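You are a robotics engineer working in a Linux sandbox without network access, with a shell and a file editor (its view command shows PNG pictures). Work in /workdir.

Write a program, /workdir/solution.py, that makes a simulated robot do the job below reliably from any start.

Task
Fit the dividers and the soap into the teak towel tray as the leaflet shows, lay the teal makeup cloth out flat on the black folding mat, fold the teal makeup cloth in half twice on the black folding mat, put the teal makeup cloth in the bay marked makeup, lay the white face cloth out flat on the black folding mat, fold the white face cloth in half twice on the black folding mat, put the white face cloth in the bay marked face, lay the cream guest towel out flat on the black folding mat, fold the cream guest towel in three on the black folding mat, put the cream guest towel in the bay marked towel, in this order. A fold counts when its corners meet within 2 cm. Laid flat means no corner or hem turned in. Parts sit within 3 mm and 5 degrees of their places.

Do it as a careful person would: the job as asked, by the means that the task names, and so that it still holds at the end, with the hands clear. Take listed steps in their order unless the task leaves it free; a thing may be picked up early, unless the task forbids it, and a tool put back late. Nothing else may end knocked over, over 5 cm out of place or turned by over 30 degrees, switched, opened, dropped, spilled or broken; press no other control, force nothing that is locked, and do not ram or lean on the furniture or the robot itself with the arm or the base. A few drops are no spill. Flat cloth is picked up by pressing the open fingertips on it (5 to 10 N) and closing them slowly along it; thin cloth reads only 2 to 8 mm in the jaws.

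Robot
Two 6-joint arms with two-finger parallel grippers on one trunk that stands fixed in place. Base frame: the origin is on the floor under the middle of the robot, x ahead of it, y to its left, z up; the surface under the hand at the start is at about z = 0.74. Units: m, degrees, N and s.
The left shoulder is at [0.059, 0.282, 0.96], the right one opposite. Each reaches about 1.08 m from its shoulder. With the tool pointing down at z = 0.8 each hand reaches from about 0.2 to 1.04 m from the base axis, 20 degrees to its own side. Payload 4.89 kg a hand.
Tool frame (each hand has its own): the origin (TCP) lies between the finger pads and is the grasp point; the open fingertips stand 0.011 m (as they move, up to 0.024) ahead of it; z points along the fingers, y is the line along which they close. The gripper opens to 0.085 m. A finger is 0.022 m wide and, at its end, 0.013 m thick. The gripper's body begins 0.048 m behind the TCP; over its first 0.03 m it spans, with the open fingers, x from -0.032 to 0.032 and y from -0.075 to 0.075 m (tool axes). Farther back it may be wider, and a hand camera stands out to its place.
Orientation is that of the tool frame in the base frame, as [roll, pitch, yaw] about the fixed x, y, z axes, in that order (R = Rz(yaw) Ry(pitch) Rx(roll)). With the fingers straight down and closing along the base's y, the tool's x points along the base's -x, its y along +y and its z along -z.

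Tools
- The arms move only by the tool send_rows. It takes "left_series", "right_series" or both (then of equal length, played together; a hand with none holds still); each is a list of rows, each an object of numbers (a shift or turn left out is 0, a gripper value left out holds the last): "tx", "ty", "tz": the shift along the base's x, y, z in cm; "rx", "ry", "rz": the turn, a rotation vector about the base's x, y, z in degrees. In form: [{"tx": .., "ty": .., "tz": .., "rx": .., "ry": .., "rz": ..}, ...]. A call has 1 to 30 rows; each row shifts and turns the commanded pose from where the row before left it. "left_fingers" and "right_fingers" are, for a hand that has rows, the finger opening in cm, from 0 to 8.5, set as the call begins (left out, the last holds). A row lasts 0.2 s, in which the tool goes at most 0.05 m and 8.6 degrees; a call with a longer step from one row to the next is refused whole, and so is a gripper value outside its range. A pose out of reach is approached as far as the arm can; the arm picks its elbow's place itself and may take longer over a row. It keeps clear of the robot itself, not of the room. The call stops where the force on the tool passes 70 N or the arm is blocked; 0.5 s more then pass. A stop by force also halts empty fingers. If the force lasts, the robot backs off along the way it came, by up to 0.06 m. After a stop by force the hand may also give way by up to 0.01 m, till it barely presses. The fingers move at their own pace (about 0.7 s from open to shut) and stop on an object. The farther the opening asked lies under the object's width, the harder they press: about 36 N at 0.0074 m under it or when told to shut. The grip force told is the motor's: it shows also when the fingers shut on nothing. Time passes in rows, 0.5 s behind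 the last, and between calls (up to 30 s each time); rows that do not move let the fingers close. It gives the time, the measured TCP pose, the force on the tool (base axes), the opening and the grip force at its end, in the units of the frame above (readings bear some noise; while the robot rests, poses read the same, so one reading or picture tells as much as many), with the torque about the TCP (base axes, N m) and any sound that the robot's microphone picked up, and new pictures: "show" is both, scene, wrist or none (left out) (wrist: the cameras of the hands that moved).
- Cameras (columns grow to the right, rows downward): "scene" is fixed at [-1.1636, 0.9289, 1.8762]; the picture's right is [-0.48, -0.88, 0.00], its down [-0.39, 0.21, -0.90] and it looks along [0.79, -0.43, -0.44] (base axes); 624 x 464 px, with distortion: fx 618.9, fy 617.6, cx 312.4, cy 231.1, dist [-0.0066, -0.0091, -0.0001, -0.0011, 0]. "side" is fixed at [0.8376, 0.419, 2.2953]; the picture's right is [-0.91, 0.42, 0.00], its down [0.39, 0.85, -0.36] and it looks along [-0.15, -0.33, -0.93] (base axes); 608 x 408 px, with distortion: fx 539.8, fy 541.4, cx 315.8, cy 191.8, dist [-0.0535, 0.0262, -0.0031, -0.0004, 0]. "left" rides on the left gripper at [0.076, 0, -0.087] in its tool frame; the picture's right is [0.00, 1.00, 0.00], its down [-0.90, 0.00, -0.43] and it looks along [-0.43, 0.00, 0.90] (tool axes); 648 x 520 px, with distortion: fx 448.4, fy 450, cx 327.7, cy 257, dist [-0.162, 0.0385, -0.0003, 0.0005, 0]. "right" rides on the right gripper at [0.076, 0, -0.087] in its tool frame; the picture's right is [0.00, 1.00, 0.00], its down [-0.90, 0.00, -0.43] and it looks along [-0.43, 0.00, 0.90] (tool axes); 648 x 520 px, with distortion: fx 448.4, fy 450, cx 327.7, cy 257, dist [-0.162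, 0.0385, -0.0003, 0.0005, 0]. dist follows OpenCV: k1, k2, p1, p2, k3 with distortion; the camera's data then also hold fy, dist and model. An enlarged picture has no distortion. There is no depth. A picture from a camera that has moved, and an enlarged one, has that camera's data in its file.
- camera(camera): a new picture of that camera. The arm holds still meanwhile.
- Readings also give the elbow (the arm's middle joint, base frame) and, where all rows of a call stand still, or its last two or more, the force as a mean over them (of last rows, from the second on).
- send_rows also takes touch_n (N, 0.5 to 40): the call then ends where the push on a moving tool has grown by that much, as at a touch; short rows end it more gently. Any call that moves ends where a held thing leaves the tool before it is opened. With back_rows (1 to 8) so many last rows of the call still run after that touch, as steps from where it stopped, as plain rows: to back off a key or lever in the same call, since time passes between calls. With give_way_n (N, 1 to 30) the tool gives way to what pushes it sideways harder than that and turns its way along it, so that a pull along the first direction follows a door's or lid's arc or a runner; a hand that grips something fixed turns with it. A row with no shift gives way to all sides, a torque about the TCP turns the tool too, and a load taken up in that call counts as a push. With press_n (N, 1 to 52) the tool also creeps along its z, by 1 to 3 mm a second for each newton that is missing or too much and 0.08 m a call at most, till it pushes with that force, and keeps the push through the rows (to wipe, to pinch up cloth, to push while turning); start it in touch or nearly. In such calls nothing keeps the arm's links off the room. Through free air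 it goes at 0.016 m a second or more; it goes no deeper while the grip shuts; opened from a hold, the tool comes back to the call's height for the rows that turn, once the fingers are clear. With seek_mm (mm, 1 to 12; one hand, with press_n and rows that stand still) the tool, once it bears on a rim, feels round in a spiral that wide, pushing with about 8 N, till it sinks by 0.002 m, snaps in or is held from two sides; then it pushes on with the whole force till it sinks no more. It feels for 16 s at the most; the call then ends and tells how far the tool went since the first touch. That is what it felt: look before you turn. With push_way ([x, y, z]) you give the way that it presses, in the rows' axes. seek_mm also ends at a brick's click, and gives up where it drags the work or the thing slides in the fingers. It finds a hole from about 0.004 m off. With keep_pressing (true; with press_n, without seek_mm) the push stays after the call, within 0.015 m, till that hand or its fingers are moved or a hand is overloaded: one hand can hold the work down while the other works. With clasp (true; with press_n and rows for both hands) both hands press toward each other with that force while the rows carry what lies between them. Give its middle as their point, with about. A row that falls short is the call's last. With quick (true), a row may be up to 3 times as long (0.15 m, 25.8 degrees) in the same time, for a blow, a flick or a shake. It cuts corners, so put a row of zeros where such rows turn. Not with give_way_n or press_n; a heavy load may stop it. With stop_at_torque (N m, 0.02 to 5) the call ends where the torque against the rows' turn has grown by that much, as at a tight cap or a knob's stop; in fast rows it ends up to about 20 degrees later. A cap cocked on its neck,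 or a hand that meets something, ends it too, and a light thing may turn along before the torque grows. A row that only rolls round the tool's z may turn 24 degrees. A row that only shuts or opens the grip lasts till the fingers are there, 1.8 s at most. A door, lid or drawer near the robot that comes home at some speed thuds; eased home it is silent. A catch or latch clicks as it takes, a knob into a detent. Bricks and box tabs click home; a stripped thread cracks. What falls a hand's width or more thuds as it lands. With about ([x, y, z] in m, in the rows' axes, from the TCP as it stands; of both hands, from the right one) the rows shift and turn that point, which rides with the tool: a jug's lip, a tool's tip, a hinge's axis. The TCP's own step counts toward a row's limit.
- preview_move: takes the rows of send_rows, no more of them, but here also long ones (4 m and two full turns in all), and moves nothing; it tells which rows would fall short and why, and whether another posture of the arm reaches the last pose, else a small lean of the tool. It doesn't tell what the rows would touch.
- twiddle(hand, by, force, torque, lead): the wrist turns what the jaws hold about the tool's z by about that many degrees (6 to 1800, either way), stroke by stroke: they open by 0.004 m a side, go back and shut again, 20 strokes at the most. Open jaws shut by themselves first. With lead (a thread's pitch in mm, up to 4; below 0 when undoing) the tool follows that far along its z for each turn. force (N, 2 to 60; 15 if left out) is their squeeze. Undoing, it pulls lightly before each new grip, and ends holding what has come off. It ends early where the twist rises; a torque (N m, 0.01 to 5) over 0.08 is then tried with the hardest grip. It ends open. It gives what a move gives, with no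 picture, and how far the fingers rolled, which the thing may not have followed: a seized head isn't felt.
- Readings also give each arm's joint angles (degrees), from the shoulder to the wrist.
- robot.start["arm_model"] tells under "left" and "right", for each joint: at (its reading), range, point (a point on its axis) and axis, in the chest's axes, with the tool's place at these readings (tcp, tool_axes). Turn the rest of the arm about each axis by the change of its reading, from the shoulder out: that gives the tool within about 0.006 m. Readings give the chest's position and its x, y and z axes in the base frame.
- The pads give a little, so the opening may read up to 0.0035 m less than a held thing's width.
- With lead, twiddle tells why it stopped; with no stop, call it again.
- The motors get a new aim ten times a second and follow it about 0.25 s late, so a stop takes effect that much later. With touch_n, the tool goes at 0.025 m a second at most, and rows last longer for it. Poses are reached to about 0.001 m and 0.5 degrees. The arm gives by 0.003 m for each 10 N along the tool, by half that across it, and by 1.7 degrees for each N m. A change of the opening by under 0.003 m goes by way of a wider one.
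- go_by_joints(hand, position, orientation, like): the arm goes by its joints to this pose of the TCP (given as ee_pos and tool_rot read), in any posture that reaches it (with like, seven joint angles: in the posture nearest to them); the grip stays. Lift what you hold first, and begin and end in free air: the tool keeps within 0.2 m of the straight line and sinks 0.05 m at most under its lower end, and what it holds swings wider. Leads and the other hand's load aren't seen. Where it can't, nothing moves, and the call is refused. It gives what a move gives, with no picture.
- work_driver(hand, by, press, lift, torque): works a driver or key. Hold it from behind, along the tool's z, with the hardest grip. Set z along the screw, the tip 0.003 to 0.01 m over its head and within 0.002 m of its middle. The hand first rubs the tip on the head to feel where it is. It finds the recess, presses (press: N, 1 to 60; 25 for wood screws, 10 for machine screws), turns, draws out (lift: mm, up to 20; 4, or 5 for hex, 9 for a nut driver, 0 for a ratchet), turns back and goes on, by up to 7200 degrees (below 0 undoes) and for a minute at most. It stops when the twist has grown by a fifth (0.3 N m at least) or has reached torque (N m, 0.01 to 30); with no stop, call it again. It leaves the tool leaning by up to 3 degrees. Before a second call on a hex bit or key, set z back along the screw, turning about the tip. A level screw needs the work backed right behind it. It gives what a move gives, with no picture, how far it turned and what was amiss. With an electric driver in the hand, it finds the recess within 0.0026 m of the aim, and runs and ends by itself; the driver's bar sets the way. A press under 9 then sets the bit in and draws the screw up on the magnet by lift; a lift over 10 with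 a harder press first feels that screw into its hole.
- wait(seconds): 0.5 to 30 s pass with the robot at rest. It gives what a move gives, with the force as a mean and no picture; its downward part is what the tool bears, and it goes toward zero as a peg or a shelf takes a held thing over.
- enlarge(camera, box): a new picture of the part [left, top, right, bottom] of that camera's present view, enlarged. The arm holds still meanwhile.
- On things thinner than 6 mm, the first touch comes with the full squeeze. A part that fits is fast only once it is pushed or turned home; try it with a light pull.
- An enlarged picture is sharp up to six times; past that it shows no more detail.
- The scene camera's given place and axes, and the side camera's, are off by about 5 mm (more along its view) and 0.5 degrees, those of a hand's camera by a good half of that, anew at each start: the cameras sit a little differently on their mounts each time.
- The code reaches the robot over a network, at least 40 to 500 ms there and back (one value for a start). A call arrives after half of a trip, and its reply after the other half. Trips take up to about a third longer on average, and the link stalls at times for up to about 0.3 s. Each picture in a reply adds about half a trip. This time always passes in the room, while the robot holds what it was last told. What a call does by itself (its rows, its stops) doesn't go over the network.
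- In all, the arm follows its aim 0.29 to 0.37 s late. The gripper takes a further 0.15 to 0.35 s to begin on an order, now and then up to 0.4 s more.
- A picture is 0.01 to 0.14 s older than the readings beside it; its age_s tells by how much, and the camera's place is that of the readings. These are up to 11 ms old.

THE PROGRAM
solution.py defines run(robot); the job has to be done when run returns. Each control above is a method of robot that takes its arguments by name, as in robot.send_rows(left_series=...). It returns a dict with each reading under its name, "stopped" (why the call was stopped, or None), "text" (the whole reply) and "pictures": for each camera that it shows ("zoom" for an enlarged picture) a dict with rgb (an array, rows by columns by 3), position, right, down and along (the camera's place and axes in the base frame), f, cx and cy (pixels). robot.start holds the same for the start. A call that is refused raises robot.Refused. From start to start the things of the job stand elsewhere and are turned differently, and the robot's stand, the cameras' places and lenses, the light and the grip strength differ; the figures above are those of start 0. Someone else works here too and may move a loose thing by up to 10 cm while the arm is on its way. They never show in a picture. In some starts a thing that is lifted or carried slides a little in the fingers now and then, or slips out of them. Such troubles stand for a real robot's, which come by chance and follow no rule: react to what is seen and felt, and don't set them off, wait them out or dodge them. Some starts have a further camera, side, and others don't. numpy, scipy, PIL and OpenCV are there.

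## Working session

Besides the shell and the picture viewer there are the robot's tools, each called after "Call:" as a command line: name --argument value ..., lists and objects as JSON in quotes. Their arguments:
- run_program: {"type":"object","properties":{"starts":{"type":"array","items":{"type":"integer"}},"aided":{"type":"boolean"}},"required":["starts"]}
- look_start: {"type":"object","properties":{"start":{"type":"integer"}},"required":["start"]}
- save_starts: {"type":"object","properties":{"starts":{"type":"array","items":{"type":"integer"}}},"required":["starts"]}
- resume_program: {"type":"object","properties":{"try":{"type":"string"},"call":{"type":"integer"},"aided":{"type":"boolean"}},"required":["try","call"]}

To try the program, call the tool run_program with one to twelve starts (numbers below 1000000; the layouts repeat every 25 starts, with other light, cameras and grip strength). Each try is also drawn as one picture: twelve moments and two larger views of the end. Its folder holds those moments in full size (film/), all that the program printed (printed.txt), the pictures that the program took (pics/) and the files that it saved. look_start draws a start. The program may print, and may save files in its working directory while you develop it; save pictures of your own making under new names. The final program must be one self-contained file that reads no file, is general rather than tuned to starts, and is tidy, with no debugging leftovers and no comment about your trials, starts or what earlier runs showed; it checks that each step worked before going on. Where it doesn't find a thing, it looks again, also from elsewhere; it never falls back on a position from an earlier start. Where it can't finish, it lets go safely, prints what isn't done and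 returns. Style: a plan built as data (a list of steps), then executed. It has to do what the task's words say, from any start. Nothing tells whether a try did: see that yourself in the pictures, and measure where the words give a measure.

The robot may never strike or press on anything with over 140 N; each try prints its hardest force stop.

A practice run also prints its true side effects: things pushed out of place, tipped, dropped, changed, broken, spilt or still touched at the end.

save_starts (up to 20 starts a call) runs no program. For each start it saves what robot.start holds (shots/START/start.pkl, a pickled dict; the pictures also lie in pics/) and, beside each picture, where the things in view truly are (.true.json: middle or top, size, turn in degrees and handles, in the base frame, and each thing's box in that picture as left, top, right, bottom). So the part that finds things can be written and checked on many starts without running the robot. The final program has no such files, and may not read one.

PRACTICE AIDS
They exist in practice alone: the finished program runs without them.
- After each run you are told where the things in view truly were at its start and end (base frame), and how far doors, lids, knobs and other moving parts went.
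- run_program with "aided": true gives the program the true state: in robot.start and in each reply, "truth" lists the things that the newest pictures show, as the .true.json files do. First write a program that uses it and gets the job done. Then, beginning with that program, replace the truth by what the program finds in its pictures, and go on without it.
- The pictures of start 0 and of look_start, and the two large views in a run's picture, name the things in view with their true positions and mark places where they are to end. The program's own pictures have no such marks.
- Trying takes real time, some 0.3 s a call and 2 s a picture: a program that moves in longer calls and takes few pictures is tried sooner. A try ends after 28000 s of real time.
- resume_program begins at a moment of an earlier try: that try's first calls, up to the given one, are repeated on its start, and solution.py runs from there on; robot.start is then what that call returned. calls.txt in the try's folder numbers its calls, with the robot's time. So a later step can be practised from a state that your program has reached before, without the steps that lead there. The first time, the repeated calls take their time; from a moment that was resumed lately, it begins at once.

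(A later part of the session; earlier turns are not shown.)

View /workdir/v/a.png

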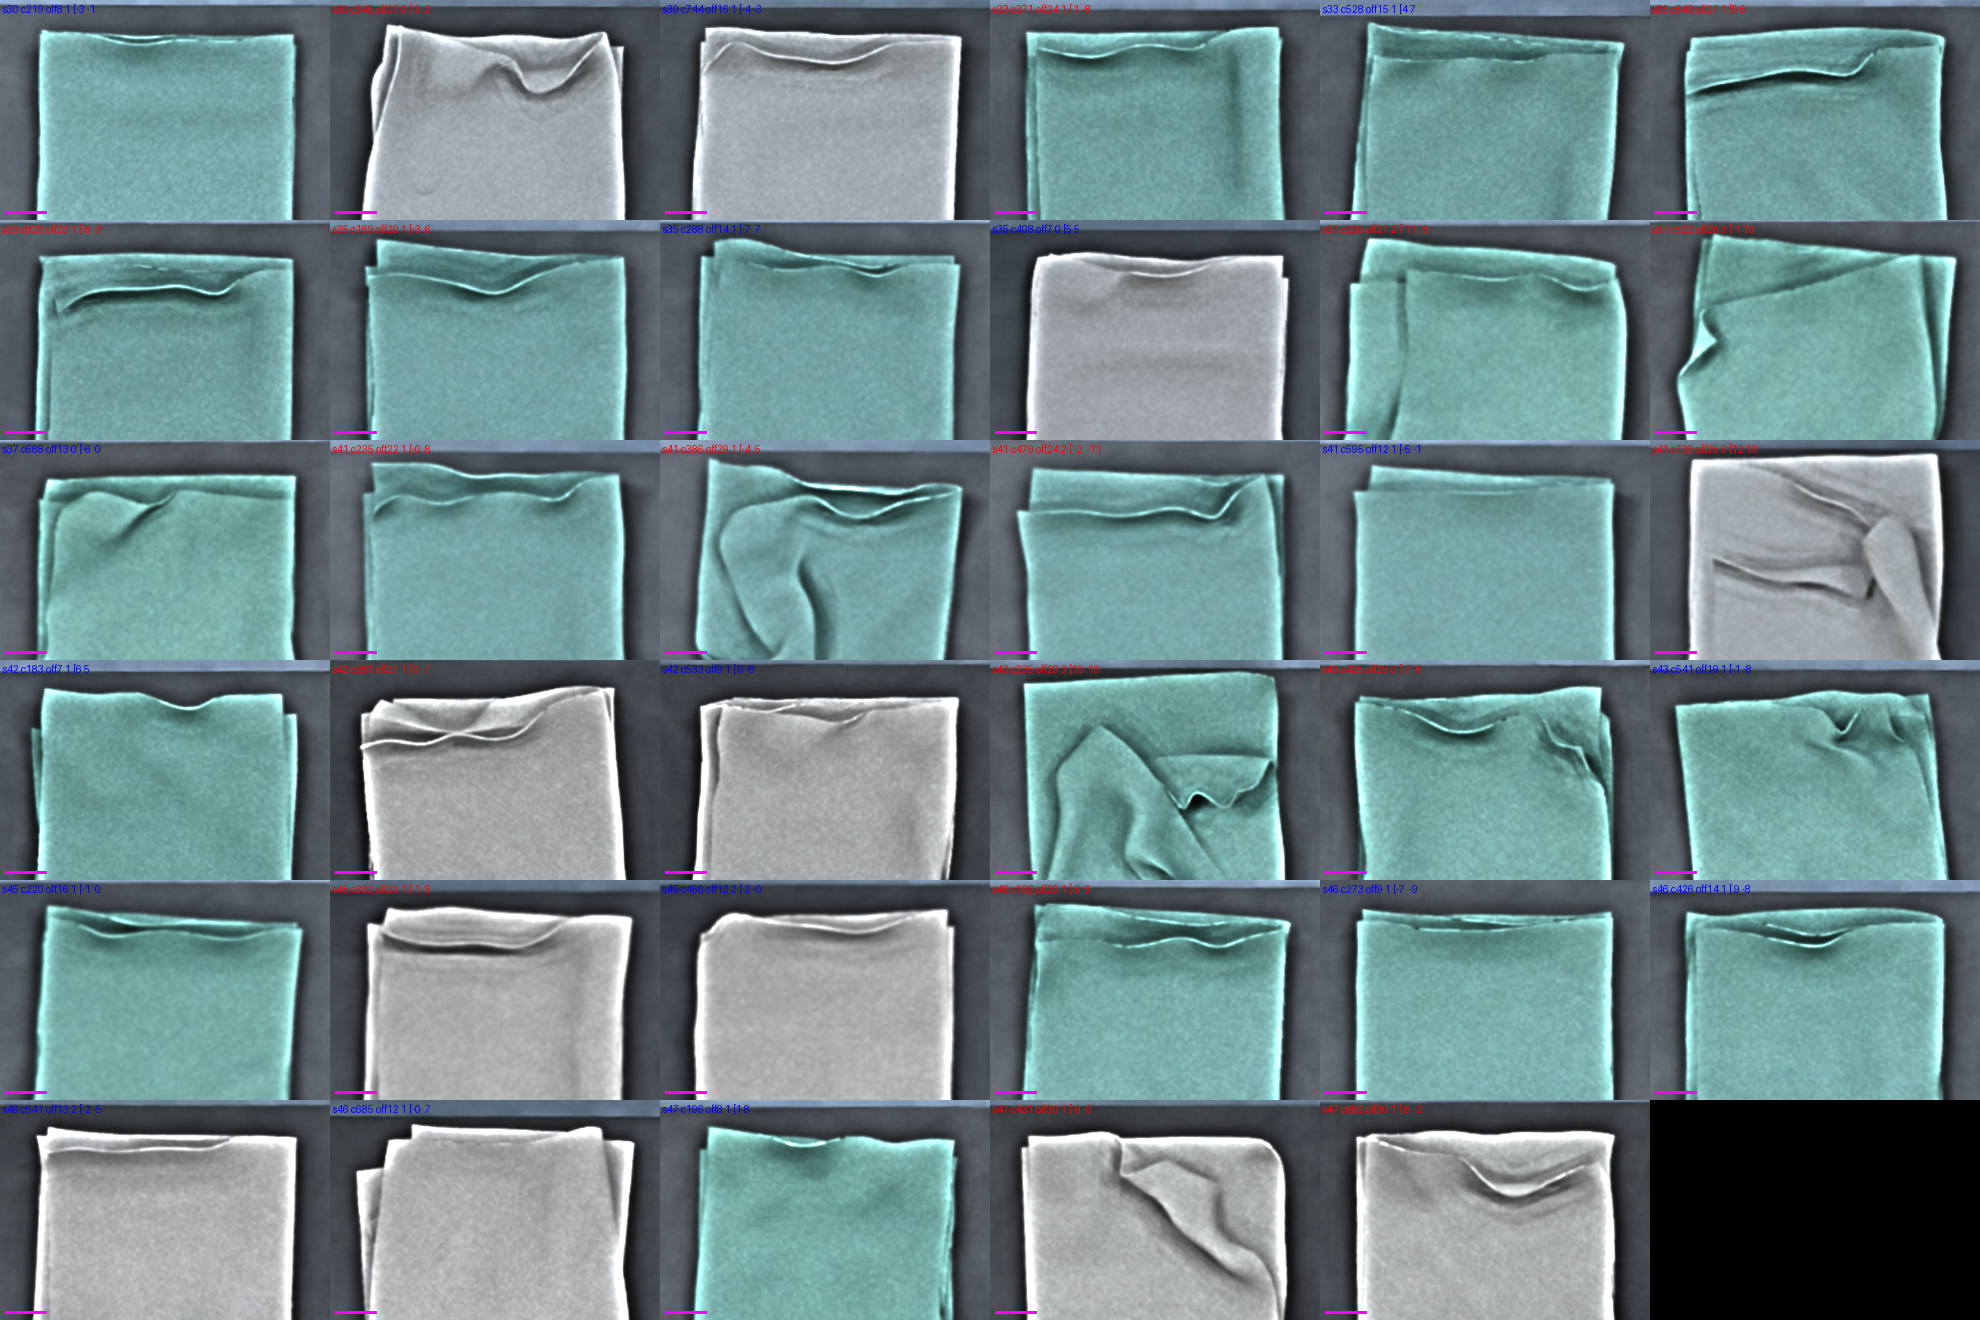

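```bash
cd /workdir; ls; ls dev; wc -l dev/p*.py
```

```text
dev
pics
runs
shots
solution.py
start0
tools
v
__pycache__
base.py
core.py
dbg.py
driver.txt
driver017.txt
driver021.txt
driver022.txt
driver023.txt
fake.py
looks.py
off.py
old_p2.txt
old_p4e.txt
old_p5.txt
old_p5b.txt
old_p5c.txt
old_p5d.txt
old_p5e.txt
old_p5f.txt
old_p5g.txt
old_p5h.txt
p1_motion.py
p2_vision.py
p3_eyes.py
p4_parts.py
p5_cloth.py
p6_plan.py
replay.py
truth.py
vis.py
  335 dev/p1_motion.py
  338 dev/p2_vision.py
   71 dev/p3_eyes.py
  364 dev/p4_parts.py
  671 dev/p5_cloth.py
   55 dev/p6_plan.py
 1834 total
```

```bash
cd /workdir; cat dev/p5_cloth.py
```

```text
# ---------------------------------------------------------------- cloths

X, Y = np.eye(2)
PRESS = 7                                    # push of the open fingertips on cloth (N)
BEYOND = 0.004                               # how far outside a hem the outer fingertip comes down
SHUT = 0.011                                 # the opening at which a scoop has gathered its fold
HELD = 0.0013                                # the jaws read less than this when they are empty
FOLD_SCOOP = 0.052                           # the opening that takes up two layers
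STOW_SCOOP = 0.058                           # the opening that takes up a folded cloth
FIRM = (0,)                                  # the openings through which a pinch is shut, until it holds
GENTLE = (0.0075, 0.0042, 0)
MOST_EASE = 0.004                            # the most by which creases may blur the outline of a flat cloth

# A cloth's colour test, its size flat and folded, and the middle and half sizes of its bay in the tray's axes.
Cloth = namedtuple("Cloth", "name colour size folded bay bay_half")
TEAL = Cloth("teal makeup cloth", is_teal, (0.25, 0.25), (0.125, 0.125), (0.091, 0.076), (0.088, 0.079))
WHITE = Cloth("white face cloth", is_white, (0.25, 0.25), (0.125, 0.125), (-0.091, 0.076), (0.088, 0.079))
CREAM = Cloth("cream guest towel", is_cream, (0.25, 0.325), (0.247, 0.108), (0.031, -0.082), (0.148, 0.073))


class Hem:
    """A stretch of outline that two hands could take, with the cloth to its left.

    full is the length of the cloth's side if the stretch runs from corner to corner.
    A hem without a worth is just a line between two outlying points."""

    def __init__(self, start, end, worth, full=None, blunt=(0, 0)):
        self.start, self.end, self.worth, self.full, self.blunt = start, end, worth, full, blunt
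        self.length = np.linalg.norm(end - start)
        self.along = unit(end - start)
        self.inward = across(self.along)


def hems_of(blob, cloth):
    """Whole sides between two corners and straight runs from a square corner, the likeliest true hems first."""
    corners, hems = corners_of(blob), []
    for a, b in itertools.permutations(corners, 2):
        length = np.linalg.norm(b.point - a.point)
        full = min((side for side in cloth.size if side > length - 0.012), default=np.inf)
        if length < 0.85 * full or max(a.squareness, b.squareness) < 0.3 or max(a.angle, b.angle) > 135:
            continue
        depth = (stretch_of(blob.outline, a.index, b.index) - a.point) @ across(unit(b.point - a.point))
        if depth.min() > -0.013 and depth.max() < 0.035:
            worth = 0.22 + 0.14 * (a.squareness + b.squareness) - 4 * abs(full - 0.004 - length) - 3 * np.abs(depth).mean()
            hems.append(Hem(a.point, b.point, worth, full, (a.blunt, b.blunt)))
    for c in corners:
        for step in (1, -1) if c.squareness > 0.25 else ():
            points = np.roll(blob.outline, -c.index, 0)[::step][int(2000 * c.blunt):int(1000 * max(cloth.size)) - 20] - c.point
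            bent = (n for n in range(30, len(points), 3) if np.abs(points[:n] @ across(unit(points[n]))).max() > 0.008)
            end = points[next(bent, len(points)) - 12]
            if np.linalg.norm(end) > 0.09:
                worth = (0.04 + min(np.linalg.norm(end), 0.2)) * np.sqrt(c.squareness)
                hems.append(Hem(*(c.point, c.point + end)[::step], worth, None, (c.blunt, 0)[::step]))
    return sorted(hems, key=lambda hem: -hem.worth)


class Sheet:
    """A patch taken as four-cornered: its axes are those nearest to the base's x and y.

    blunt tells how far the outline stays short of each corner, tips how pointed it is there, dents how far each side bends."""

    def __init__(self, blob):
        self.blob, outline = blob, blob.outline
        frame = blob.rectangle()
        turn = wrap(heading(frame[1] - frame[0]), 90)
        marks = [np.argmax(outline @ way(turn + 45 + 90 * k)) for k in range(4)]
        edges = [stretch_of(outline, a, b) for a, b in zip(marks, np.roll(marks, -1))]
        self.corners = outline[marks]
        self.dents = np.zeros(4)
        if min(map(len, edges)) > 50:
            lines = [Line(edge, 0.15) for edge in edges]
            self.corners = np.array([lines[k - 1].meet(lines[k]) for k in range(4)])
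            self.dents = np.array([Line(edge[25:-25]).bend if len(edge) > 60 else 0 for edge in edges])
        gaps = spatial.distance.cdist(self.corners, outline)
        self.blunt = gaps.min(1)
        self.tips = ndimage.minimum_filter1d(blob.angles(9), 29, mode="wrap")[gaps.argmin(1)]
        self.turned = (self.tips > 133) & (self.blunt > 0.004) | (self.blunt > 0.0105)
        far_left, near_left, near_right, far_right = self.corners
        self.middle = self.corners.mean(0)
        spans = np.array([far_left + far_right - near_left - near_right, far_left + near_left - far_right - near_right]) / 2
        self.size = np.linalg.norm(spans, axis=1)
        self.x, self.y = map(unit, spans)
        self.sides = np.linalg.norm(np.roll(self.corners, -1, 0) - self.corners, axis=1)
        self.diagonals = np.linalg.norm(self.corners[:2] - self.corners[2:], axis=1)

    def measures(self, size, slack):
        return (np.abs(self.sides - np.tile(size, 2)) < np.resize(slack, 4)).all()

    def is_spread(self, cloth, slack):
        return self.measures(np.subtract(cloth.size, 0.004), slack) and np.ptp(self.diagonals) < 1.5 * slack

    def is_flat(self, cloth, ease):
        return (self.is_spread(cloth, 0.009 + ease) and self.blob.area > (0.935 - 3 * ease) * np.prod(cloth.size)
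                and self.blunt.max() < 0.013 and self.dents.max() < 0.011 + ease)


def overshoot(halved, folded):
    """How far the upper layers of a second fold reach past the lower ones, on the left and on the right.

    The outline shows it where they are too long, the place of the crease where they are too short."""
    near = halved.corners[[1, 2]]
    beyond = (near - folded.corners[[1, 2]]) @ halved.x
    spare = (halved.corners[[0, 3]] + near - 2 * folded.corners[[0, 3]]) @ halved.x
    return np.where(beyond > 0.006, beyond, np.minimum(beyond, spare - 0.004))


def scoop_depth(opening):
    """How far inside the cloth's edge a scoop ends."""
    return opening - BEYOND - SHUT / 2


def station(middle, z, angle, lean=(0, 0), slack=0.003):
    """Where two hands hold a line of cloth: its middle, height and way, their lean and how slack they leave it."""
    return np.array([*middle, z, angle, *lean, slack])


class Hold:
    """Two hands on one line of cloth; angle is the way from the right hand to the left."""

    def __init__(self, middle, span, angle, twists):
        self.middle, self.span, self.angle, self.twists = middle, span, angle, twists

    def poses(self, at):
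        half = way(at[3]) * (self.span - at[6]) / 2
        return {h: pose(at[:2] + SIDE[h] * half, at[2], at[3] + self.twists[h], at[4:6]) for h in HANDS}

    def leg(self, a, b, first, splits=2):
        """Both hands' poses on the way from the first ones, at station a, to station b; None if there is no way."""
        last = paired(self.poses(b))
        if last:
            halfway = {h: (first[h] + last[h]) / 2 for h in HANDS}
            if arm_gap(halfway) > 0.008 and all(in_reach(h, halfway[h], 0.813) for h in HANDS):
                return [last]
            before = splits and self.leg(a, (a + b) / 2, first, splits - 1)
            after = before and self.leg((a + b) / 2, b, before[-1], splits - 1)
            return before + after if after else None

    def route(self, stations):
        """The poses at the grip, then the leg to each station; None if the arms can't pass through them all."""
        stations = [station(self.middle, MAT, self.angle, slack=0), *stations]
        both = self.poses(stations[0])
        route = [[paired(both, {h: way(q[3]) for h, q in both.items()}, 0.06)]]
        for a, b in zip(stations, stations[1:]):
            leg = route[-1][-1] and self.leg(a, b, route[-1][-1])
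            if not leg:
                return None
            route.append(leg)
        return route


def best_route(a, b, stations_for):
    """The least strained way for two hands to take the points a and b and pass through the hold's stations.

    The jaws close across the line between the points."""
    found = []
    for right, left in ((a, b), (b, a)):
        angle = wrap(heading(left - right) - 90) + 90
        for inward in ((0, 0), (180, 0), (0, 180)) if -20 < angle < 200 else ():
            hold = Hold((a + b) / 2, np.linalg.norm(b - a), angle, {"right": -inward[0], "left": inward[1] - 180})
            route = hold.route(stations_for(hold))
            if route:
                strain = sum(np.linalg.norm(q[4:]) for q in route[0][0].values()) + abs(angle - 90) / 2 + 0.05 * sum(inward)
                found.append((strain, hold, route))
                break
    if not found:
        raise Trouble("the two hands can't take the cloth there")
    return min(found, key=lambda option: option[0])[1:]


def tracks(legs):
    return {h: [both[h] for leg in legs for both in leg] for h in HANDS}


class ClothWork:
    """Lays cloths flat, folds them and puts them in their bays."""

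    def __init__(self, arms, eyes, trays):
        self.arms, self.eyes, self.trays = arms, eyes, trays
        self.places, self.stowed, self.holding = {}, [], []
        self.last_move = self.led = None
        self.dice = np.random.default_rng(0)

    @property
    def mat(self):
        return self.eyes.mat

    @property
    def tray(self):
        return self.trays.tray

    @property
    def better_hand(self):
        return "right" if self.mat[1] < 0.03 else "left"

    def lane(self, right, left):
        """A point on the mat within those limits of its middle, towards where both arms reach well."""
        return self.mat + Y * np.clip(0.4 * (0.03 - self.mat[1]), -right, left)

    def on_mat(self, points, margin=0.008):
        return (np.abs(points - self.mat) < MAT_HALF + margin).all()

    # -- looking

    def patch(self, chart, cloth):
        """The largest patch of the cloth's colour, leaving out the leaflet, the soap and the cloths in their bays."""
        tray = self.tray
        x, y = np.moveaxis(chart.xy - self.mat, -1, 0)
        room = chart.box(tray.middle, TRAY_HALF + 0.03, tray.yaw) & ~is_tray(chart)
        for middle, half in [(SOAP.seat, POCKET_HALF)] + [(other.bay, other.bay_half) for other in self.stowed]:
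            room &= ~chart.box(tray.at(*middle), half, tray.yaw)
        room |= (x > -0.19) & (y > np.where(x < 0.33, -0.21, -0.1))
        blob = next(iter(chart.blobs(cloth.colour(chart) & room, 0.005)), None)
        draw(chart, blob, cloth)
        return blob

    def look(self, cloth, distance=0.5):
        """The cloth's patch, sought where it was left and then all over the table."""
        areas = [self.mat + offset for offset in ((0.08, 0.33), (0.22, 0.08), (0, 0), (0, 0.5), (0.25, 0.45), (0.04, -0.33))]
        target = self.places[cloth] if cloth in self.places else areas.pop(0)
        for _ in range(10):
            view = self.eyes.view("left" if target[1] > -0.02 else "right", target, distance)
            blob = self.patch(Chart(view, target, (0.24, 0.36), MAT + 0.002), cloth)
            if blob and blob.whole:
                self.places[cloth] = blob.middle
                return blob
            if not blob and not areas:
                break
            target, distance = blob.middle if blob else areas.pop(0), 0.6
        raise Trouble(f"the {cloth.name} is not in sight")

    def seen_flat(self, cloth):
        sheet = Sheet(self.look(cloth))
        if not (self.on_mat(sheet.corners) and sheet.is_flat(cloth, MOST_EASE + 0.002)):
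            raise Undone("it no longer lies flat on the mat")
        return sheet

    def seen_halved(self, cloth):
        sheet = Sheet(self.look(cloth, 0.36))
        note("ONCE", 1000 * sheet.sides, 1000 * sheet.diagonals, 1000 * sheet.dents, 1000 * sheet.blunt, sheet.blob.deepest_edge(sheet.corners), 1000 * (sheet.middle - self.mat))
        if not sheet.measures((0.246, 0.123), (0.014, 0.009)):
            raise Undone(f"folded once, its sides are {millimetres(sheet.sides)}")
        return sheet

    def seen_folded(self, cloth):
        sheet = Sheet(self.look(cloth, 0.24 + 0.5 * cloth.folded[0]))
        offset = sheet.blob.deepest_edge(sheet.corners)
        note("FOLDED", 1000 * sheet.sides, 1000 * sheet.diagonals, 1000 * sheet.dents, 1000 * sheet.blunt, offset, 1000 * (sheet.middle - self.mat))
        snap("inspect", cloth, sheet.middle)
        if not sheet.measures(cloth.folded, 0.015) or offset > 0.02:
            raise Undone(f"folded, its sides are {millimetres(sheet.sides)} and its layers {millimetres([offset])} apart")
        return sheet

    # -- taking hold and letting go

    def clears_tray(self, q):
        knuckles = [q[:2] + s * 0.055 * way(q[3] + 90) - 0.05 * np.radians(q[4:]) for s in (1, -1)]
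        return min(self.tray.distance(p) for p in knuckles) > 0.025

    def approach(self, grips, opening):
        """Brings those hands to their poses and the other one out of the way."""
        parked = {h: self.eyes.parked(h, *grips.values()) for h in HANDS}
        self.arms.travel({**parked, **grips}, fingers={h: opening for h in grips})

    def shut(self, hands, widths):
        """Shuts the pressing fingers through those openings till they hold; a full squeeze that stalls is renewed."""
        arms = self.arms
        for width in widths:
            with contextlib.suppress(Slipped):
                arms.stay(hands, 3 if width else 4, press_n=PRESS, fingers={h: width for h in hands})
            note("closed", [(h, arms.width(h), arms.reading[h + "_grasp_force"]) for h in hands])
            if width and min(map(arms.grip, hands)) > 6:
                return
        if max(map(arms.width, hands)) > 0.028:
            raise Trouble("the fingers did not shut on the cloth")
        weak = [h for h in hands if arms.grip(h) < 18]
        if weak:
            arms.go({h: shifted(arms.aim[h], z=0.005) for h in weak},
                    fingers={h: max(0.0032, arms.width(h) + 0.0005) for h in weak})
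            arms.stay(weak, fingers={h: 0 for h in weak})

    def pinch(self, grips, opening, toward=np.zeros(2), tilt=0.0, scoop=0, least=HELD, squeeze=FIRM):
        """Presses the open fingertips on the cloth and shuts them, so that the hands end in those poses.

        In a scoop, made in so many steps, the inner fingertip stays where it is and the outer one gathers up
        every layer of an edge. toward tells which side the cloth is on."""
        arms, hands = self.arms, list(grips)
        inward = {h: way(q[3] + 90) * np.sign(way(q[3] + 90) @ toward) for h, q in grips.items()}
        grips = {h: q + pose(-inward[h] * bool(scoop) * (opening - SHUT) / 2, edge_drop(q), 0, tilt * inward[h])
                 for h, q in grips.items()}
< truncated lines 292-412 >
..., angle),
                             station(end, MAT + (0.01 if hem.full else 0.028), angle)]
            return hold.stations

        opening = 0.034 if hem.worth else 0.044
        insets = [max(np.clip(0.1 * (hem.full or hem.length), 0.013, 0.024), 1.4 * blunt + 0.012) for blunt in hem.blunt]
        ends = [hem.start + insets[0] * hem.along, hem.end - insets[1] * hem.along]
        if hem.worth:
            ends = [blob.exit(p + 0.02 * hem.inward, -hem.inward) + (opening / 2 - BEYOND) * hem.inward for p in ends]
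        hold, route = best_route(*ends, stations)
        if not all(map(self.clears_tray, route[0][0].values())):
            raise Trouble("the hem lies too near the tray")
        return hold, route, opening

    def spread(self, hem, hold, route, opening):
        """Carries out such a plan. A hem that lies short of its length is drawn taut on the way."""
        arms = self.arms
        note("spread", hem.start, hem.end, round(hem.length, 3), hem.full, round(hold.angle), hold.twists, hold.forward, [len(leg) for leg in route])
        self.pinch(route[0][0], opening, hem.inward, 1.5 * bool(hem.worth))
        give = hem.full - 0.006 - hem.length if hem.full else 0 if hem.worth else 0.08
        slack = int(give > 0.012)
        if slack:
            arms.go(tracks(route[1:2]))
            apart = {h: shifted(q, SIDE[h] * way(hold.angle) * (give + 0.008) / 2) for h, q in route[1][-1].items()}
            if all(in_reach(h, q) for h, q in apart.items()):
                taut = arms.go(apart, speed=0.015, touch_n=2.5)
                hold.span = np.linalg.norm((arms.aim["left"] - arms.aim["right"])[:2]) - 0.004 * taut
                note("stretched", taut, hold.span, give)
                route = hold.route(hold.stations) or route
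        arms.go(tracks(route[1 + slack:4]), rest=3)
        arms.go(tracks(route[4:]), speed=0.16)
        self.led = hold.forward
        if hem.full:
            self.brush_out(hold.forward)
        else:
            self.rise(self.release(0.05))

    def mend_corner(self, sheet, index, under):
        """Turns a corner back out: one that lies under by rolling it free, one that lies on top by stroking it off."""
        arms, corner, flap = self.arms, sheet.corners[index], max(sheet.blunt[index], 0.01)
        hand, inward = "left" if corner[1] > 0 else "right", unit(sheet.middle - corner)

        def at(depth, height):
            q = leaned(hand, pose(corner + depth * inward, MAT + 0.05, -45 * SIDE[hand]))
            return shifted(q, z=height + edge_drop(q) - 0.05)

        first = flap + 0.004 if under else 2 * flap + 0.018
        note("mend", under, index, corner, at(first, 0)[4:])
        self.approach({hand: at(first, 0.05)}, 0)
        arms.go({hand: at(first, 0.006 if under else 0.0045)}, speed=0.1)
        if under:
            arms.stay([hand], 3, press_n=5)
            slides = [shifted(arms.aim[hand], t * inward) for t in (2 * flap + 0.004, 2 * flap + 0.0045, -0.003)]
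            arms.go({hand: slides}, speed=0.03, press_n=5, rest=4)
        else:
            arms.go({hand: at(0.003, 0.0045)}, speed=0.04)
            arms.stay([hand], 10, press_n=PRESS)
        self.rise([hand])

    def spreads(self, cloth, blob):
        """The hems worth taking, each with a way to trail it, the most promising first."""
        options = []
        for hem in hems_of(blob, cloth):
            worth = hem.worth + 0.04 * self.dice.random() + 0.08 * ((hem.full or 0) > cloth.size[0])
            if self.led is not None:
                worth += -0.35 * (hem.inward @ self.led < -0.7) + 0.04 * (bool(hem.full) and hem.inward @ self.led > 0.7)
            if worth > 0.11:
                turns = (True, False) if hem.full and hem.full < cloth.size[1] else (False,)
                options += [(worth - 0.08 * k - 0.06 * (not flip), hem, lengthwise, flip)
                            for k, lengthwise in enumerate(turns) for flip in (True, False)]
        options = [option[1:] for option in sorted(options, key=lambda option: -option[0])[:12]]
        far = max(itertools.combinations([point + 0.01 * inward for point, inward, _ in tips_of(blob)], 2),
                  key=lambda pair: np.linalg.norm(pair[0] - pair[1]) + 0.03 * self.dice.random(), default=None)
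        if far and np.linalg.norm(far[0] - far[1]) > 0.2 and self.last_move != "stretch":
            options.append((Hem(*far, None), False, True))
        return options

    def unfold(self, cloth, blob, afresh):
        """One move that should leave the cloth flatter; returns its kind."""
        if self.tray.distance(blob.middle) < 0.01:
            self.fetch(cloth, blob)
            return "fetch"
        for hem, lengthwise, flip in () if afresh else self.spreads(cloth, blob):
            try:
                plan = self.plan_spread(cloth, blob, hem, lengthwise, flip)
            except Trouble:
                note("no route", hem.start, hem.end, lengthwise, flip)
                continue
            note("plan", lengthwise, flip)
            self.spread(hem, *plan)
            return "whole" if hem.full else "part" if hem.worth else "stretch"
        self.led = None
        self.drag_out(cloth, blob)
        return "drag"

    def lay_flat(self, cloth):
        """Looks and unfolds in turn until the outline is the flat cloth's. Where that stalls it begins afresh."""
        self.last_move = self.led = None
        best, stalls, ease, failures, mends, streak = 0.0, 0, 0.0, 0, 0, 0
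        for move in range(40):
            self.arms.check_time()
            blob = self.look(cloth)
            sheet, spread = Sheet(blob), blob.area / np.prod(cloth.size)
            note("STATE", "mend" if streak else self.last_move, round(spread, 3), 1000 * sheet.sides, 1000 * sheet.diagonals, 1000 * sheet.dents, 1000 * sheet.blunt, 1000 * (sheet.middle - self.mat), sheet.tips)
            roughly_flat = self.on_mat(sheet.corners) and sheet.is_spread(cloth, 0.016)
            if roughly_flat and sheet.is_flat(cloth, ease) and (not sheet.turned.any() or mends >= 12):
                return (f"{move} moves, sides {millimetres(sheet.sides)}, "
                        f"corners rounded by {millimetres(sheet.blunt)}, {100 * spread:.0f} % of its area")
            ease = min(ease + 0.001 * roughly_flat, MOST_EASE)
            if spread > best + 0.04 or spread > 0.8 or self.last_move == "drag":
                best, stalls = spread, 0
            try:
                if roughly_flat and sheet.turned.any() and sheet.blunt.max() < 0.022 and streak < 3:
                    mends, streak = mends + 1, streak + 1
                    for index in np.flatnonzero(sheet.turned):
                        self.mend_corner(sheet, index, under=streak != 2)
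                    snap(None, "mend")
                else:
                    self.last_move = self.unfold(cloth, blob, stalls >= 4 or np.linalg.norm(blob.middle - self.mat) > 0.23)
                    self.places[cloth] = self.mat
                    stalls, failures, streak = stalls + 1, 0, 0
                    snap(None, self.last_move)
            except Trouble as trouble:
                print(f"   {trouble}")
                snap(None, "fail")
                stalls, failures = stalls + 0.5, failures + 1
                self.recover()
                if failures >= 10:
                    raise Hopeless(f"the {cloth.name} can't be lifted")
        raise Trouble("it won't lie flat")

    # -- folding

    def fold_in_half(self, cloth):
        """Lifts the middle line with both hands, lets the halves hang and lays them down together."""
        sheet = self.seen_flat(cloth)
        f, half = -SIDE[self.better_hand] * Y, sheet.size[1] / 2
        goal = self.lane(0.03, 0.06) - 0.004 * X
        end = goal + f * (half / 2 - 0.015)

        def stations(hold):
            angle = hold.angle + wrap(-hold.angle, 180)
            return [station(hold.middle, MAT + half + 0.02, hold.angle),
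                    station(end - f * (half + 0.01), MAT + half + 0.015, angle),
                    station(end - 0.04 * f, MAT + 0.035, angle, -25 * f), station(end, MAT + 0.014, angle, -35 * f)]

        reach = sheet.x * (sheet.size[0] / 2 - 0.022) + 0.0025 * f
        self.lay_crease(best_route(sheet.middle + reach, sheet.middle - reach, stations)[1], f)
        self.places[cloth] = goal
        snap(None, "fold1")
        return f"sides {millimetres(self.seen_halved(cloth).sides)}"

    def fold_again(self, cloth):
        """Scoops up both layers of the far end and lays them down short of the near end, onto which they unroll."""
        sheet, hand = self.seen_halved(cloth), self.better_hand
        f, depth, yaw = -sheet.x, scoop_depth(FOLD_SCOOP), heading(sheet.x) - 90 * SIDE[hand]
        far, near = (np.mean([sheet.blob.exit(sheet.middle + s * 0.048 * sheet.y, d) for s in (1, -1)], 0) for d in (-f, f))
        start, end = far + depth * f, near - (depth + 0.018) * f
        rise = 0.45 * np.linalg.norm(end - start) + 0.004
        arc = [leaned(hand, pose(start + t * (end - start), MAT + z, yaw), way(yaw))
               for t, z in ((0, 0), (0.15, 0.72 * rise), (0.48, 1.05 * rise), (0.8, 0.72 * rise), (1, 0.016))]
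        note("again", [q[3:] for q in arc])
        self.pinch({hand: arc[0]}, FOLD_SCOOP, f, 2.5, 3)
        self.arms.go({hand: arc[1:]}, speed=0.1)
        self.brush_out(f)
        self.places[cloth] = (sheet.middle + near) / 2
        snap(None, "fold2")
        for slides in range(4):
            folded = Sheet(self.look(cloth, 0.3))
            over = overshoot(sheet, folded)
            note("OVER", slides, 1000 * over, 1000 * folded.sides, 1000 * (folded.middle - self.mat))
            if np.abs(over).max() < 0.008 + 0.002 * slides:
                return f"ends {millimetres(over)} apart, sides {millimetres(self.seen_folded(cloth).sides)}"
            if slides == 3 or np.abs(over).max() > 0.055 or not folded.measures(cloth.folded, 0.03):
                raise Undone(f"its ends are {millimetres(over)} apart and its sides {millimetres(folded.sides)}")
            self.slide_top(folded, over)
            snap(None, "slid")

    def slide_top(self, folded, over):
        """Rolls the second crease along, by sliding the upper layers under two fingertips."""
        arms, hand = self.arms, self.better_hand
        place = folded.middle + folded.x * (0.03 if over.mean() > 0 else -0.015)
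        q = leaned(hand, pose(place, MAT + 0.05, heading(folded.x)), folded.x)
        self.approach({hand: q}, 0.06)
        arms.go({hand: shifted(q, z=edge_drop(q) - drawn_back(0.06) - 0.042)}, speed=0.1)
        arms.stay([hand], 4, press_n=3)
        turn = np.degrees((over[1] - over[0]) / folded.size[1])
        arms.go({hand: arms.aim[hand] + pose(over.mean() * folded.x, 0, turn)}, speed=0.02, rest=1, press_n=3)
        self.rise([hand])

    def fold_in_three(self, cloth):
        """Lifts the line a third of the way along and lays it on the other end, so that the towel lies in a Z."""
        sheet = self.seen_flat(cloth)
        f, third = -SIDE[self.better_hand] * sheet.y, sheet.size[1] / 3
        line = sheet.middle - f * third / 2
        crease = line + f * third

        def stations(hold):
            angle = hold.angle + 1.3 * SIDE[self.better_hand]
            return [station(line + f * third * 0.3, MAT + third * 0.7, hold.angle),
                    station(crease - f * 0.005, MAT + third - 0.008, hold.angle),
                    station(crease + f * (third - 0.013) * 0.7, MAT + third * 0.6, angle),
                    station(crease + f * (third - 0.018), MAT + 0.018, angle, -25 * f)]

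        ends = [sheet.blob.exit(line, s * sheet.x) - 0.022 * s * sheet.x for s in (1, -1)]
        self.lay_crease(best_route(*ends, stations)[1], f)
        self.places[cloth] = crease + f * third / 2
        snap(None, "fold3")
        return f"sides {millimetres(self.seen_folded(cloth).sides)}"

    # -- putting away

    def stow(self, cloth):
        self.trays.find_tray()
        if self.tray.distance(self.places[cloth]) > 0:
            self.carry_to_bay(cloth)
        return self.check_bay(cloth)

    def carry_to_bay(self, cloth):
        """Scoops up one end of the folded cloth, carries it hanging and trails it into its bay."""
        arms, hand, depth = self.arms, "right", scoop_depth(STOW_SCOOP)
        snap(None, "pick")
        sheet = self.seen_folded(cloth)
        length = sheet.size[0]
        near_room = sheet.middle[0] - length / 2 - (self.mat[0] - MAT_HALF[0])
        inward = sheet.x if cloth is CREAM and near_room > 0.012 else -sheet.x
        q = pose(sheet.blob.exit(sheet.middle, -inward) + depth * inward, MAT + 0.06, heading(sheet.x) + 90)
        self.pinch({hand: shifted(leaned(hand, q, way(q[3])), z=-0.06)}, STOW_SCOOP, inward, 3, 3, 0.0028, GENTLE)
        f, yaw, hang = -np.sign(inward[0]) * way(self.tray.yaw), self.tray.yaw + 90, length - depth + 0.01
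        bay, high = self.tray.at(*cloth.bay), TRAY_RIM + hang + 0.025
        tail = bay - f * length / 2
        over, end = tail + 0.05 * f, tail + hang * f
        stages = [(0.12, 0, [(q[:2] + 0.3 * hang * inward, MAT + 0.7 * hang, q[3]), (q[:2] + 0.5 * hang * inward, high, q[3])]),
                  (0.16, 2, [((q[:2] + over) / 2, high, yaw), (over, high, yaw)]),
                  (0.08, 0, [(over, TRAY_FLOOR + hang + 0.028, yaw), (tail + 0.012 * f, TRAY_FLOOR + hang + 0.022, yaw),
                             (tail + 0.012 * f, TRAY_FLOOR + hang + 0.002, yaw),
                             (end - 0.035 * f, TRAY_FLOOR + 0.037, yaw), (end, TRAY_FLOOR + 0.011, yaw)])]
        for speed, rest, stops in stages:
            if arms.width(hand) < HELD:
                raise Undone("it slipped from the fingers")
            arms.go({hand: [leaned(hand, pose(*stop)) for stop in stops]}, speed=speed, rest=rest)
            self.places[cloth] = stops[-1][0]
        self.rise(self.release(0.034))
        snap(None, "bay")

    def check_bay(self, cloth):
        bay = self.tray.at(*cloth.bay)
        view = self.eyes.view("right", bay - (0.015, 0), 0.3 + 0.5 * cloth.folded[0], 0, TRAY_FLOOR)
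        chart = Chart(view, bay, (0.24, 0.36), TRAY_FLOOR + 0.006)
        blob = self.patch(chart, cloth)
        snap("bay", bay, cloth)
        if not blob or (blob.mask & ~chart.box(bay, np.add(cloth.bay_half, 0.008), self.tray.yaw)).sum() > 100:
            raise Undone("it does not lie within its bay")
        sheet = Sheet(blob)
        offset = blob.deepest_edge(sheet.corners if cloth is CREAM else sheet.corners[1:3])
        note("BAY", 1000 * sheet.sides, 1000 * sheet.dents, 1000 * sheet.blunt, offset, 1000 * (sheet.middle - bay))
        if not sheet.measures(cloth.folded - 0.008 * X, (0.022, 0.018)) or offset > 0.02:
            raise Undone(f"in its bay, its sides are {millimetres(sheet.sides)} and its layers {millimetres([offset])} apart")
        self.stowed.append(cloth)
        return f"sides {millimetres(sheet.sides)}"
```

```bash
cd /workdir; sed -n 285,415p dev/p5_cloth.py
```

```text
        In a scoop, made in so many steps, the inner fingertip stays where it is and the outer one gathers up
        every layer of an edge. toward tells which side the cloth is on."""
        arms, hands = self.arms, list(grips)
        inward = {h: way(q[3] + 90) * np.sign(way(q[3] + 90) @ toward) for h, q in grips.items()}
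        grips = {h: q + pose(-inward[h] * bool(scoop) * (opening - SHUT) / 2, edge_drop(q), 0, tilt * inward[h])
                 for h, q in grips.items()}
        self.approach({h: shifted(q, z=0.06) for h, q in grips.items()}, opening)
        for _ in range(2):
            arms.go({h: shifted(q, z=0.005) for h, q in grips.items()}, speed=0.1)
            arms.stay(grips, 4, press_n=PRESS)
            widths = np.linspace(opening, SHUT, scoop + 1)
            for before, width in zip(widths, widths[1:]):
                with contextlib.suppress(Slipped):
                    arms.go({h: shifted(arms.aim[h], inward[h] * (before - width) / 2) for h in grips}, speed=0.012,
                            press_n=PRESS, fingers={h: width for h in grips})
                if any(arms.width(h) > width + 0.012 and arms.grip(h) > 10 for h in grips):
                    raise Trouble("a fingertip is caught")
            self.shut(list(grips), squeeze)
            note("pinched", opening, [(h, arms.width(h), arms.reading[h + "_grasp_force"], round(np.linalg.norm(q[4:]))) for h, q in grips.items()])
            grips = {h: shifted(q, 0.005 * inward[h]) for h, q in grips.items() if arms.width(h) < least}
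            if not grips:
                self.holding = hands
                return
            opening += 0.01
            arms.go({h: shifted(q, z=0.025) for h, q in grips.items()}, fingers={h: opening for h in grips}, rest=2)
        raise Trouble("the pinch is empty")

    def release(self, opening):
        """Opens the hands that hold cloth, and tells which they are."""
        hands, self.holding = self.holding, []
        self.arms.stay(hands, fingers={h: opening for h in hands})
        return hands

    def rise(self, hands):
        self.arms.go({h: leaned(h, shifted(self.arms.aim[h], z=0.07)) for h in hands})

    def brush_out(self, forward, opening=0.05):
        """Lets go of a hem and strokes it forward with the rear fingertips, so that it unrolls."""
        low = {h: np.r_[q[:2], MAT + 0.0073 + edge_drop(q) - drawn_back(opening), q[3:]] for h, q in self.arms.aim.items()}
        hands = self.release(opening)
        self.arms.go({h: [low[h], leaned(h, shifted(low[h], (opening + 0.015) * forward))] for h in hands}, speed=0.06)
        self.rise(hands)

    def lay_crease(self, route, forward):
        """Pinches up a crease, takes it along a route of four legs and draws the fingers off it."""
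        arms = self.arms
        self.pinch(route[0][0], 0.042)
        arms.go(tracks(route[1:3]), speed=0.11, rest=2)
        arms.go(tracks(route[3:]), speed=0.1)
        self.release(0.02)
        arms.go({h: [leaned(h, shifted(q, 0.022 * forward, 0.014)), leaned(h, shifted(q, 0.025 * forward, 0.05))]
                 for h, q in arms.aim.items()}, speed=0.1)
        arms.go(route[2][-1])

    def recover(self):
        """After a trouble: lowers onto the mat any cloth that hangs from the hands, and clears them away."""
        held, self.holding = {h: self.arms.aim[h] for h in self.holding}, []
        if held and min(q[2] for q in held.values()) > TRAY_RIM + 0.02:
            shift = self.mat - np.mean([q[:2] for q in held.values()], 0)
            stops = [{h: leaned(h, pose(q[:2] + shift, z or q[2], q[3])) for h, q in held.items()} for z in (None, MAT + 0.04)]
            if len(held) == 2:
                stops = [paired(both) for both in stops]
            if all(stops):
                with contextlib.suppress(Trouble):
                    self.arms.go({h: [stop[h] for stop in stops] for h in held}, speed=0.12)
        self.arms.clear_away()

    # -- laying flat

    def fetch(self, cloth, blob):
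        """Lifts the cloth out of the tray and trails it onto the mat."""
        hand, length = "right", np.linalg.norm(cloth.size)
        point = max(blob.chart.xy[blob.depths() > 0.012][::41], key=lambda p: min(self.trays.wall_gap(p), 0.05)
                    + 0.1 * np.linalg.norm(p - blob.middle) + 0.005 * self.dice.random())
        q = pose(point, TRAY_FLOOR + 0.06, self.tray.yaw + 90)
        self.pinch({hand: shifted(leaned(hand, q, way(q[3])), z=-0.055)}, 0.045)
        stops = [(point, TRAY_RIM + 0.8 * length), (self.mat - 0.13 * Y, TRAY_RIM + 0.8 * length), (self.mat + 0.1 * Y, MAT + 0.02)]
        self.arms.go({hand: [leaned(hand, pose(xy, z, q[3])) for xy, z in stops]}, speed=0.16)
        self.rise(self.release(0.035))

    def drag_out(self, cloth, blob):
        """Hangs the cloth from one outlying point and trails it onto the mat, which leaves a corner at its tail.

        Where stretching it between its farthest tips has shown no hem, the point is taken from its flank."""
        arms, hand, length = self.arms, "left", np.linalg.norm(cloth.size)
        along = way(np.clip(72 + heading(self.mat), 65, 100))

        def worth(tip):
            point, inward, angle = tip
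            astride = self.on_mat(point, 0) != self.on_mat(point + 0.07 * inward, 0)
            return (np.linalg.norm(point - blob.middle) - 0.001 * abs(angle - 85) + 0.04 * self.dice.random()
                    - 3 * max(0, np.linalg.norm(point - shoulder(hand)[:2]) - 0.92) - (self.tray.distance(point) < 0.06)
                    - 0.5 * (self.last_move == "drag") * (point - blob.middle) @ along - 0.04 * astride)

        point, inward, _ = max(flanks_of(blob) if self.last_move == "stretch" else tips_of(blob), key=worth)
        note("drag_out", point)
        q = pose(point + 0.036 * inward, MAT + 0.07, wrap(heading(inward) + 30, 180) - 30)
        self.pinch({hand: shifted(leaned(hand, q, way(q[3])), z=-0.07)}, 0.05, least=0.0016)
        q = arms.aim[hand]
        start = self.lane(0.0, 0.03) - (0.01, 0) - 0.165 * along
        end = start + along * (length - 0.04)
        yaw = np.clip(wrap(heading(-along) + q[3] - heading(inward) + 30) - 30, -150, 120)
        arms.go({hand: [leaned(hand, pose(q[:2] - (0.04, 0), TABLE + length * 0.8, q[3])),
                        leaned(hand, pose(start, MAT + length, yaw)),
                        leaned(hand, pose(end - 0.06 * along, MAT + 0.04, yaw)),
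                        leaned(hand, pose(end, MAT + 0.012, yaw))]})
        self.rise(self.release(0.035))

    def plan_spread(self, cloth, blob, hem, lengthwise, flip):
        """How to hang the cloth from two points of a hem and trail it onto the mat.

        It is trailed along the mat's length or across it, and with flip it lands with its other face up."""
        drop = sum(cloth.size) - hem.full if hem.full else 0.9 * np.linalg.norm(cloth.size)
        spare = 0 if lengthwise else MAT_HALF[1] - (hem.full or hem.length) / 2 - 0.018
        lane = self.lane(min(spare, 0.03 * bool(hem.full)), min(spare, 0.07))
        turn = 0 if hem.full else np.clip(1.1 * heading(self.mat), -25, 25)
        laid = drop if lengthwise else min(drop, 0.29)

        def stations(hold):
            sense = np.sign(way(hold.angle - 90) @ hem.inward) * (1 if flip else -1)
            angle = 90 + (90 * sense if lengthwise else turn)
            hold.forward = f = way(angle - 90) * sense
            end = lane + f * (laid / 2 - 0.04)
            start = end - f * min(drop + 0.02, 0.31)
            hold.stations = [station(hold.middle + 0.3 * drop * hem.inward, MAT + 0.7 * drop, hold.angle, slack=0.008),
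                             station((hold.middle + start) / 2, MAT + drop + 0.03, (hold.angle + angle) / 2, slack=0.008),
                             station(start, MAT + drop + 0.01, angle), station(end - 0.05 * f, MAT + 0.05, angle),
                             station(end, MAT + (0.01 if hem.full else 0.028), angle)]
            return hold.stations
```

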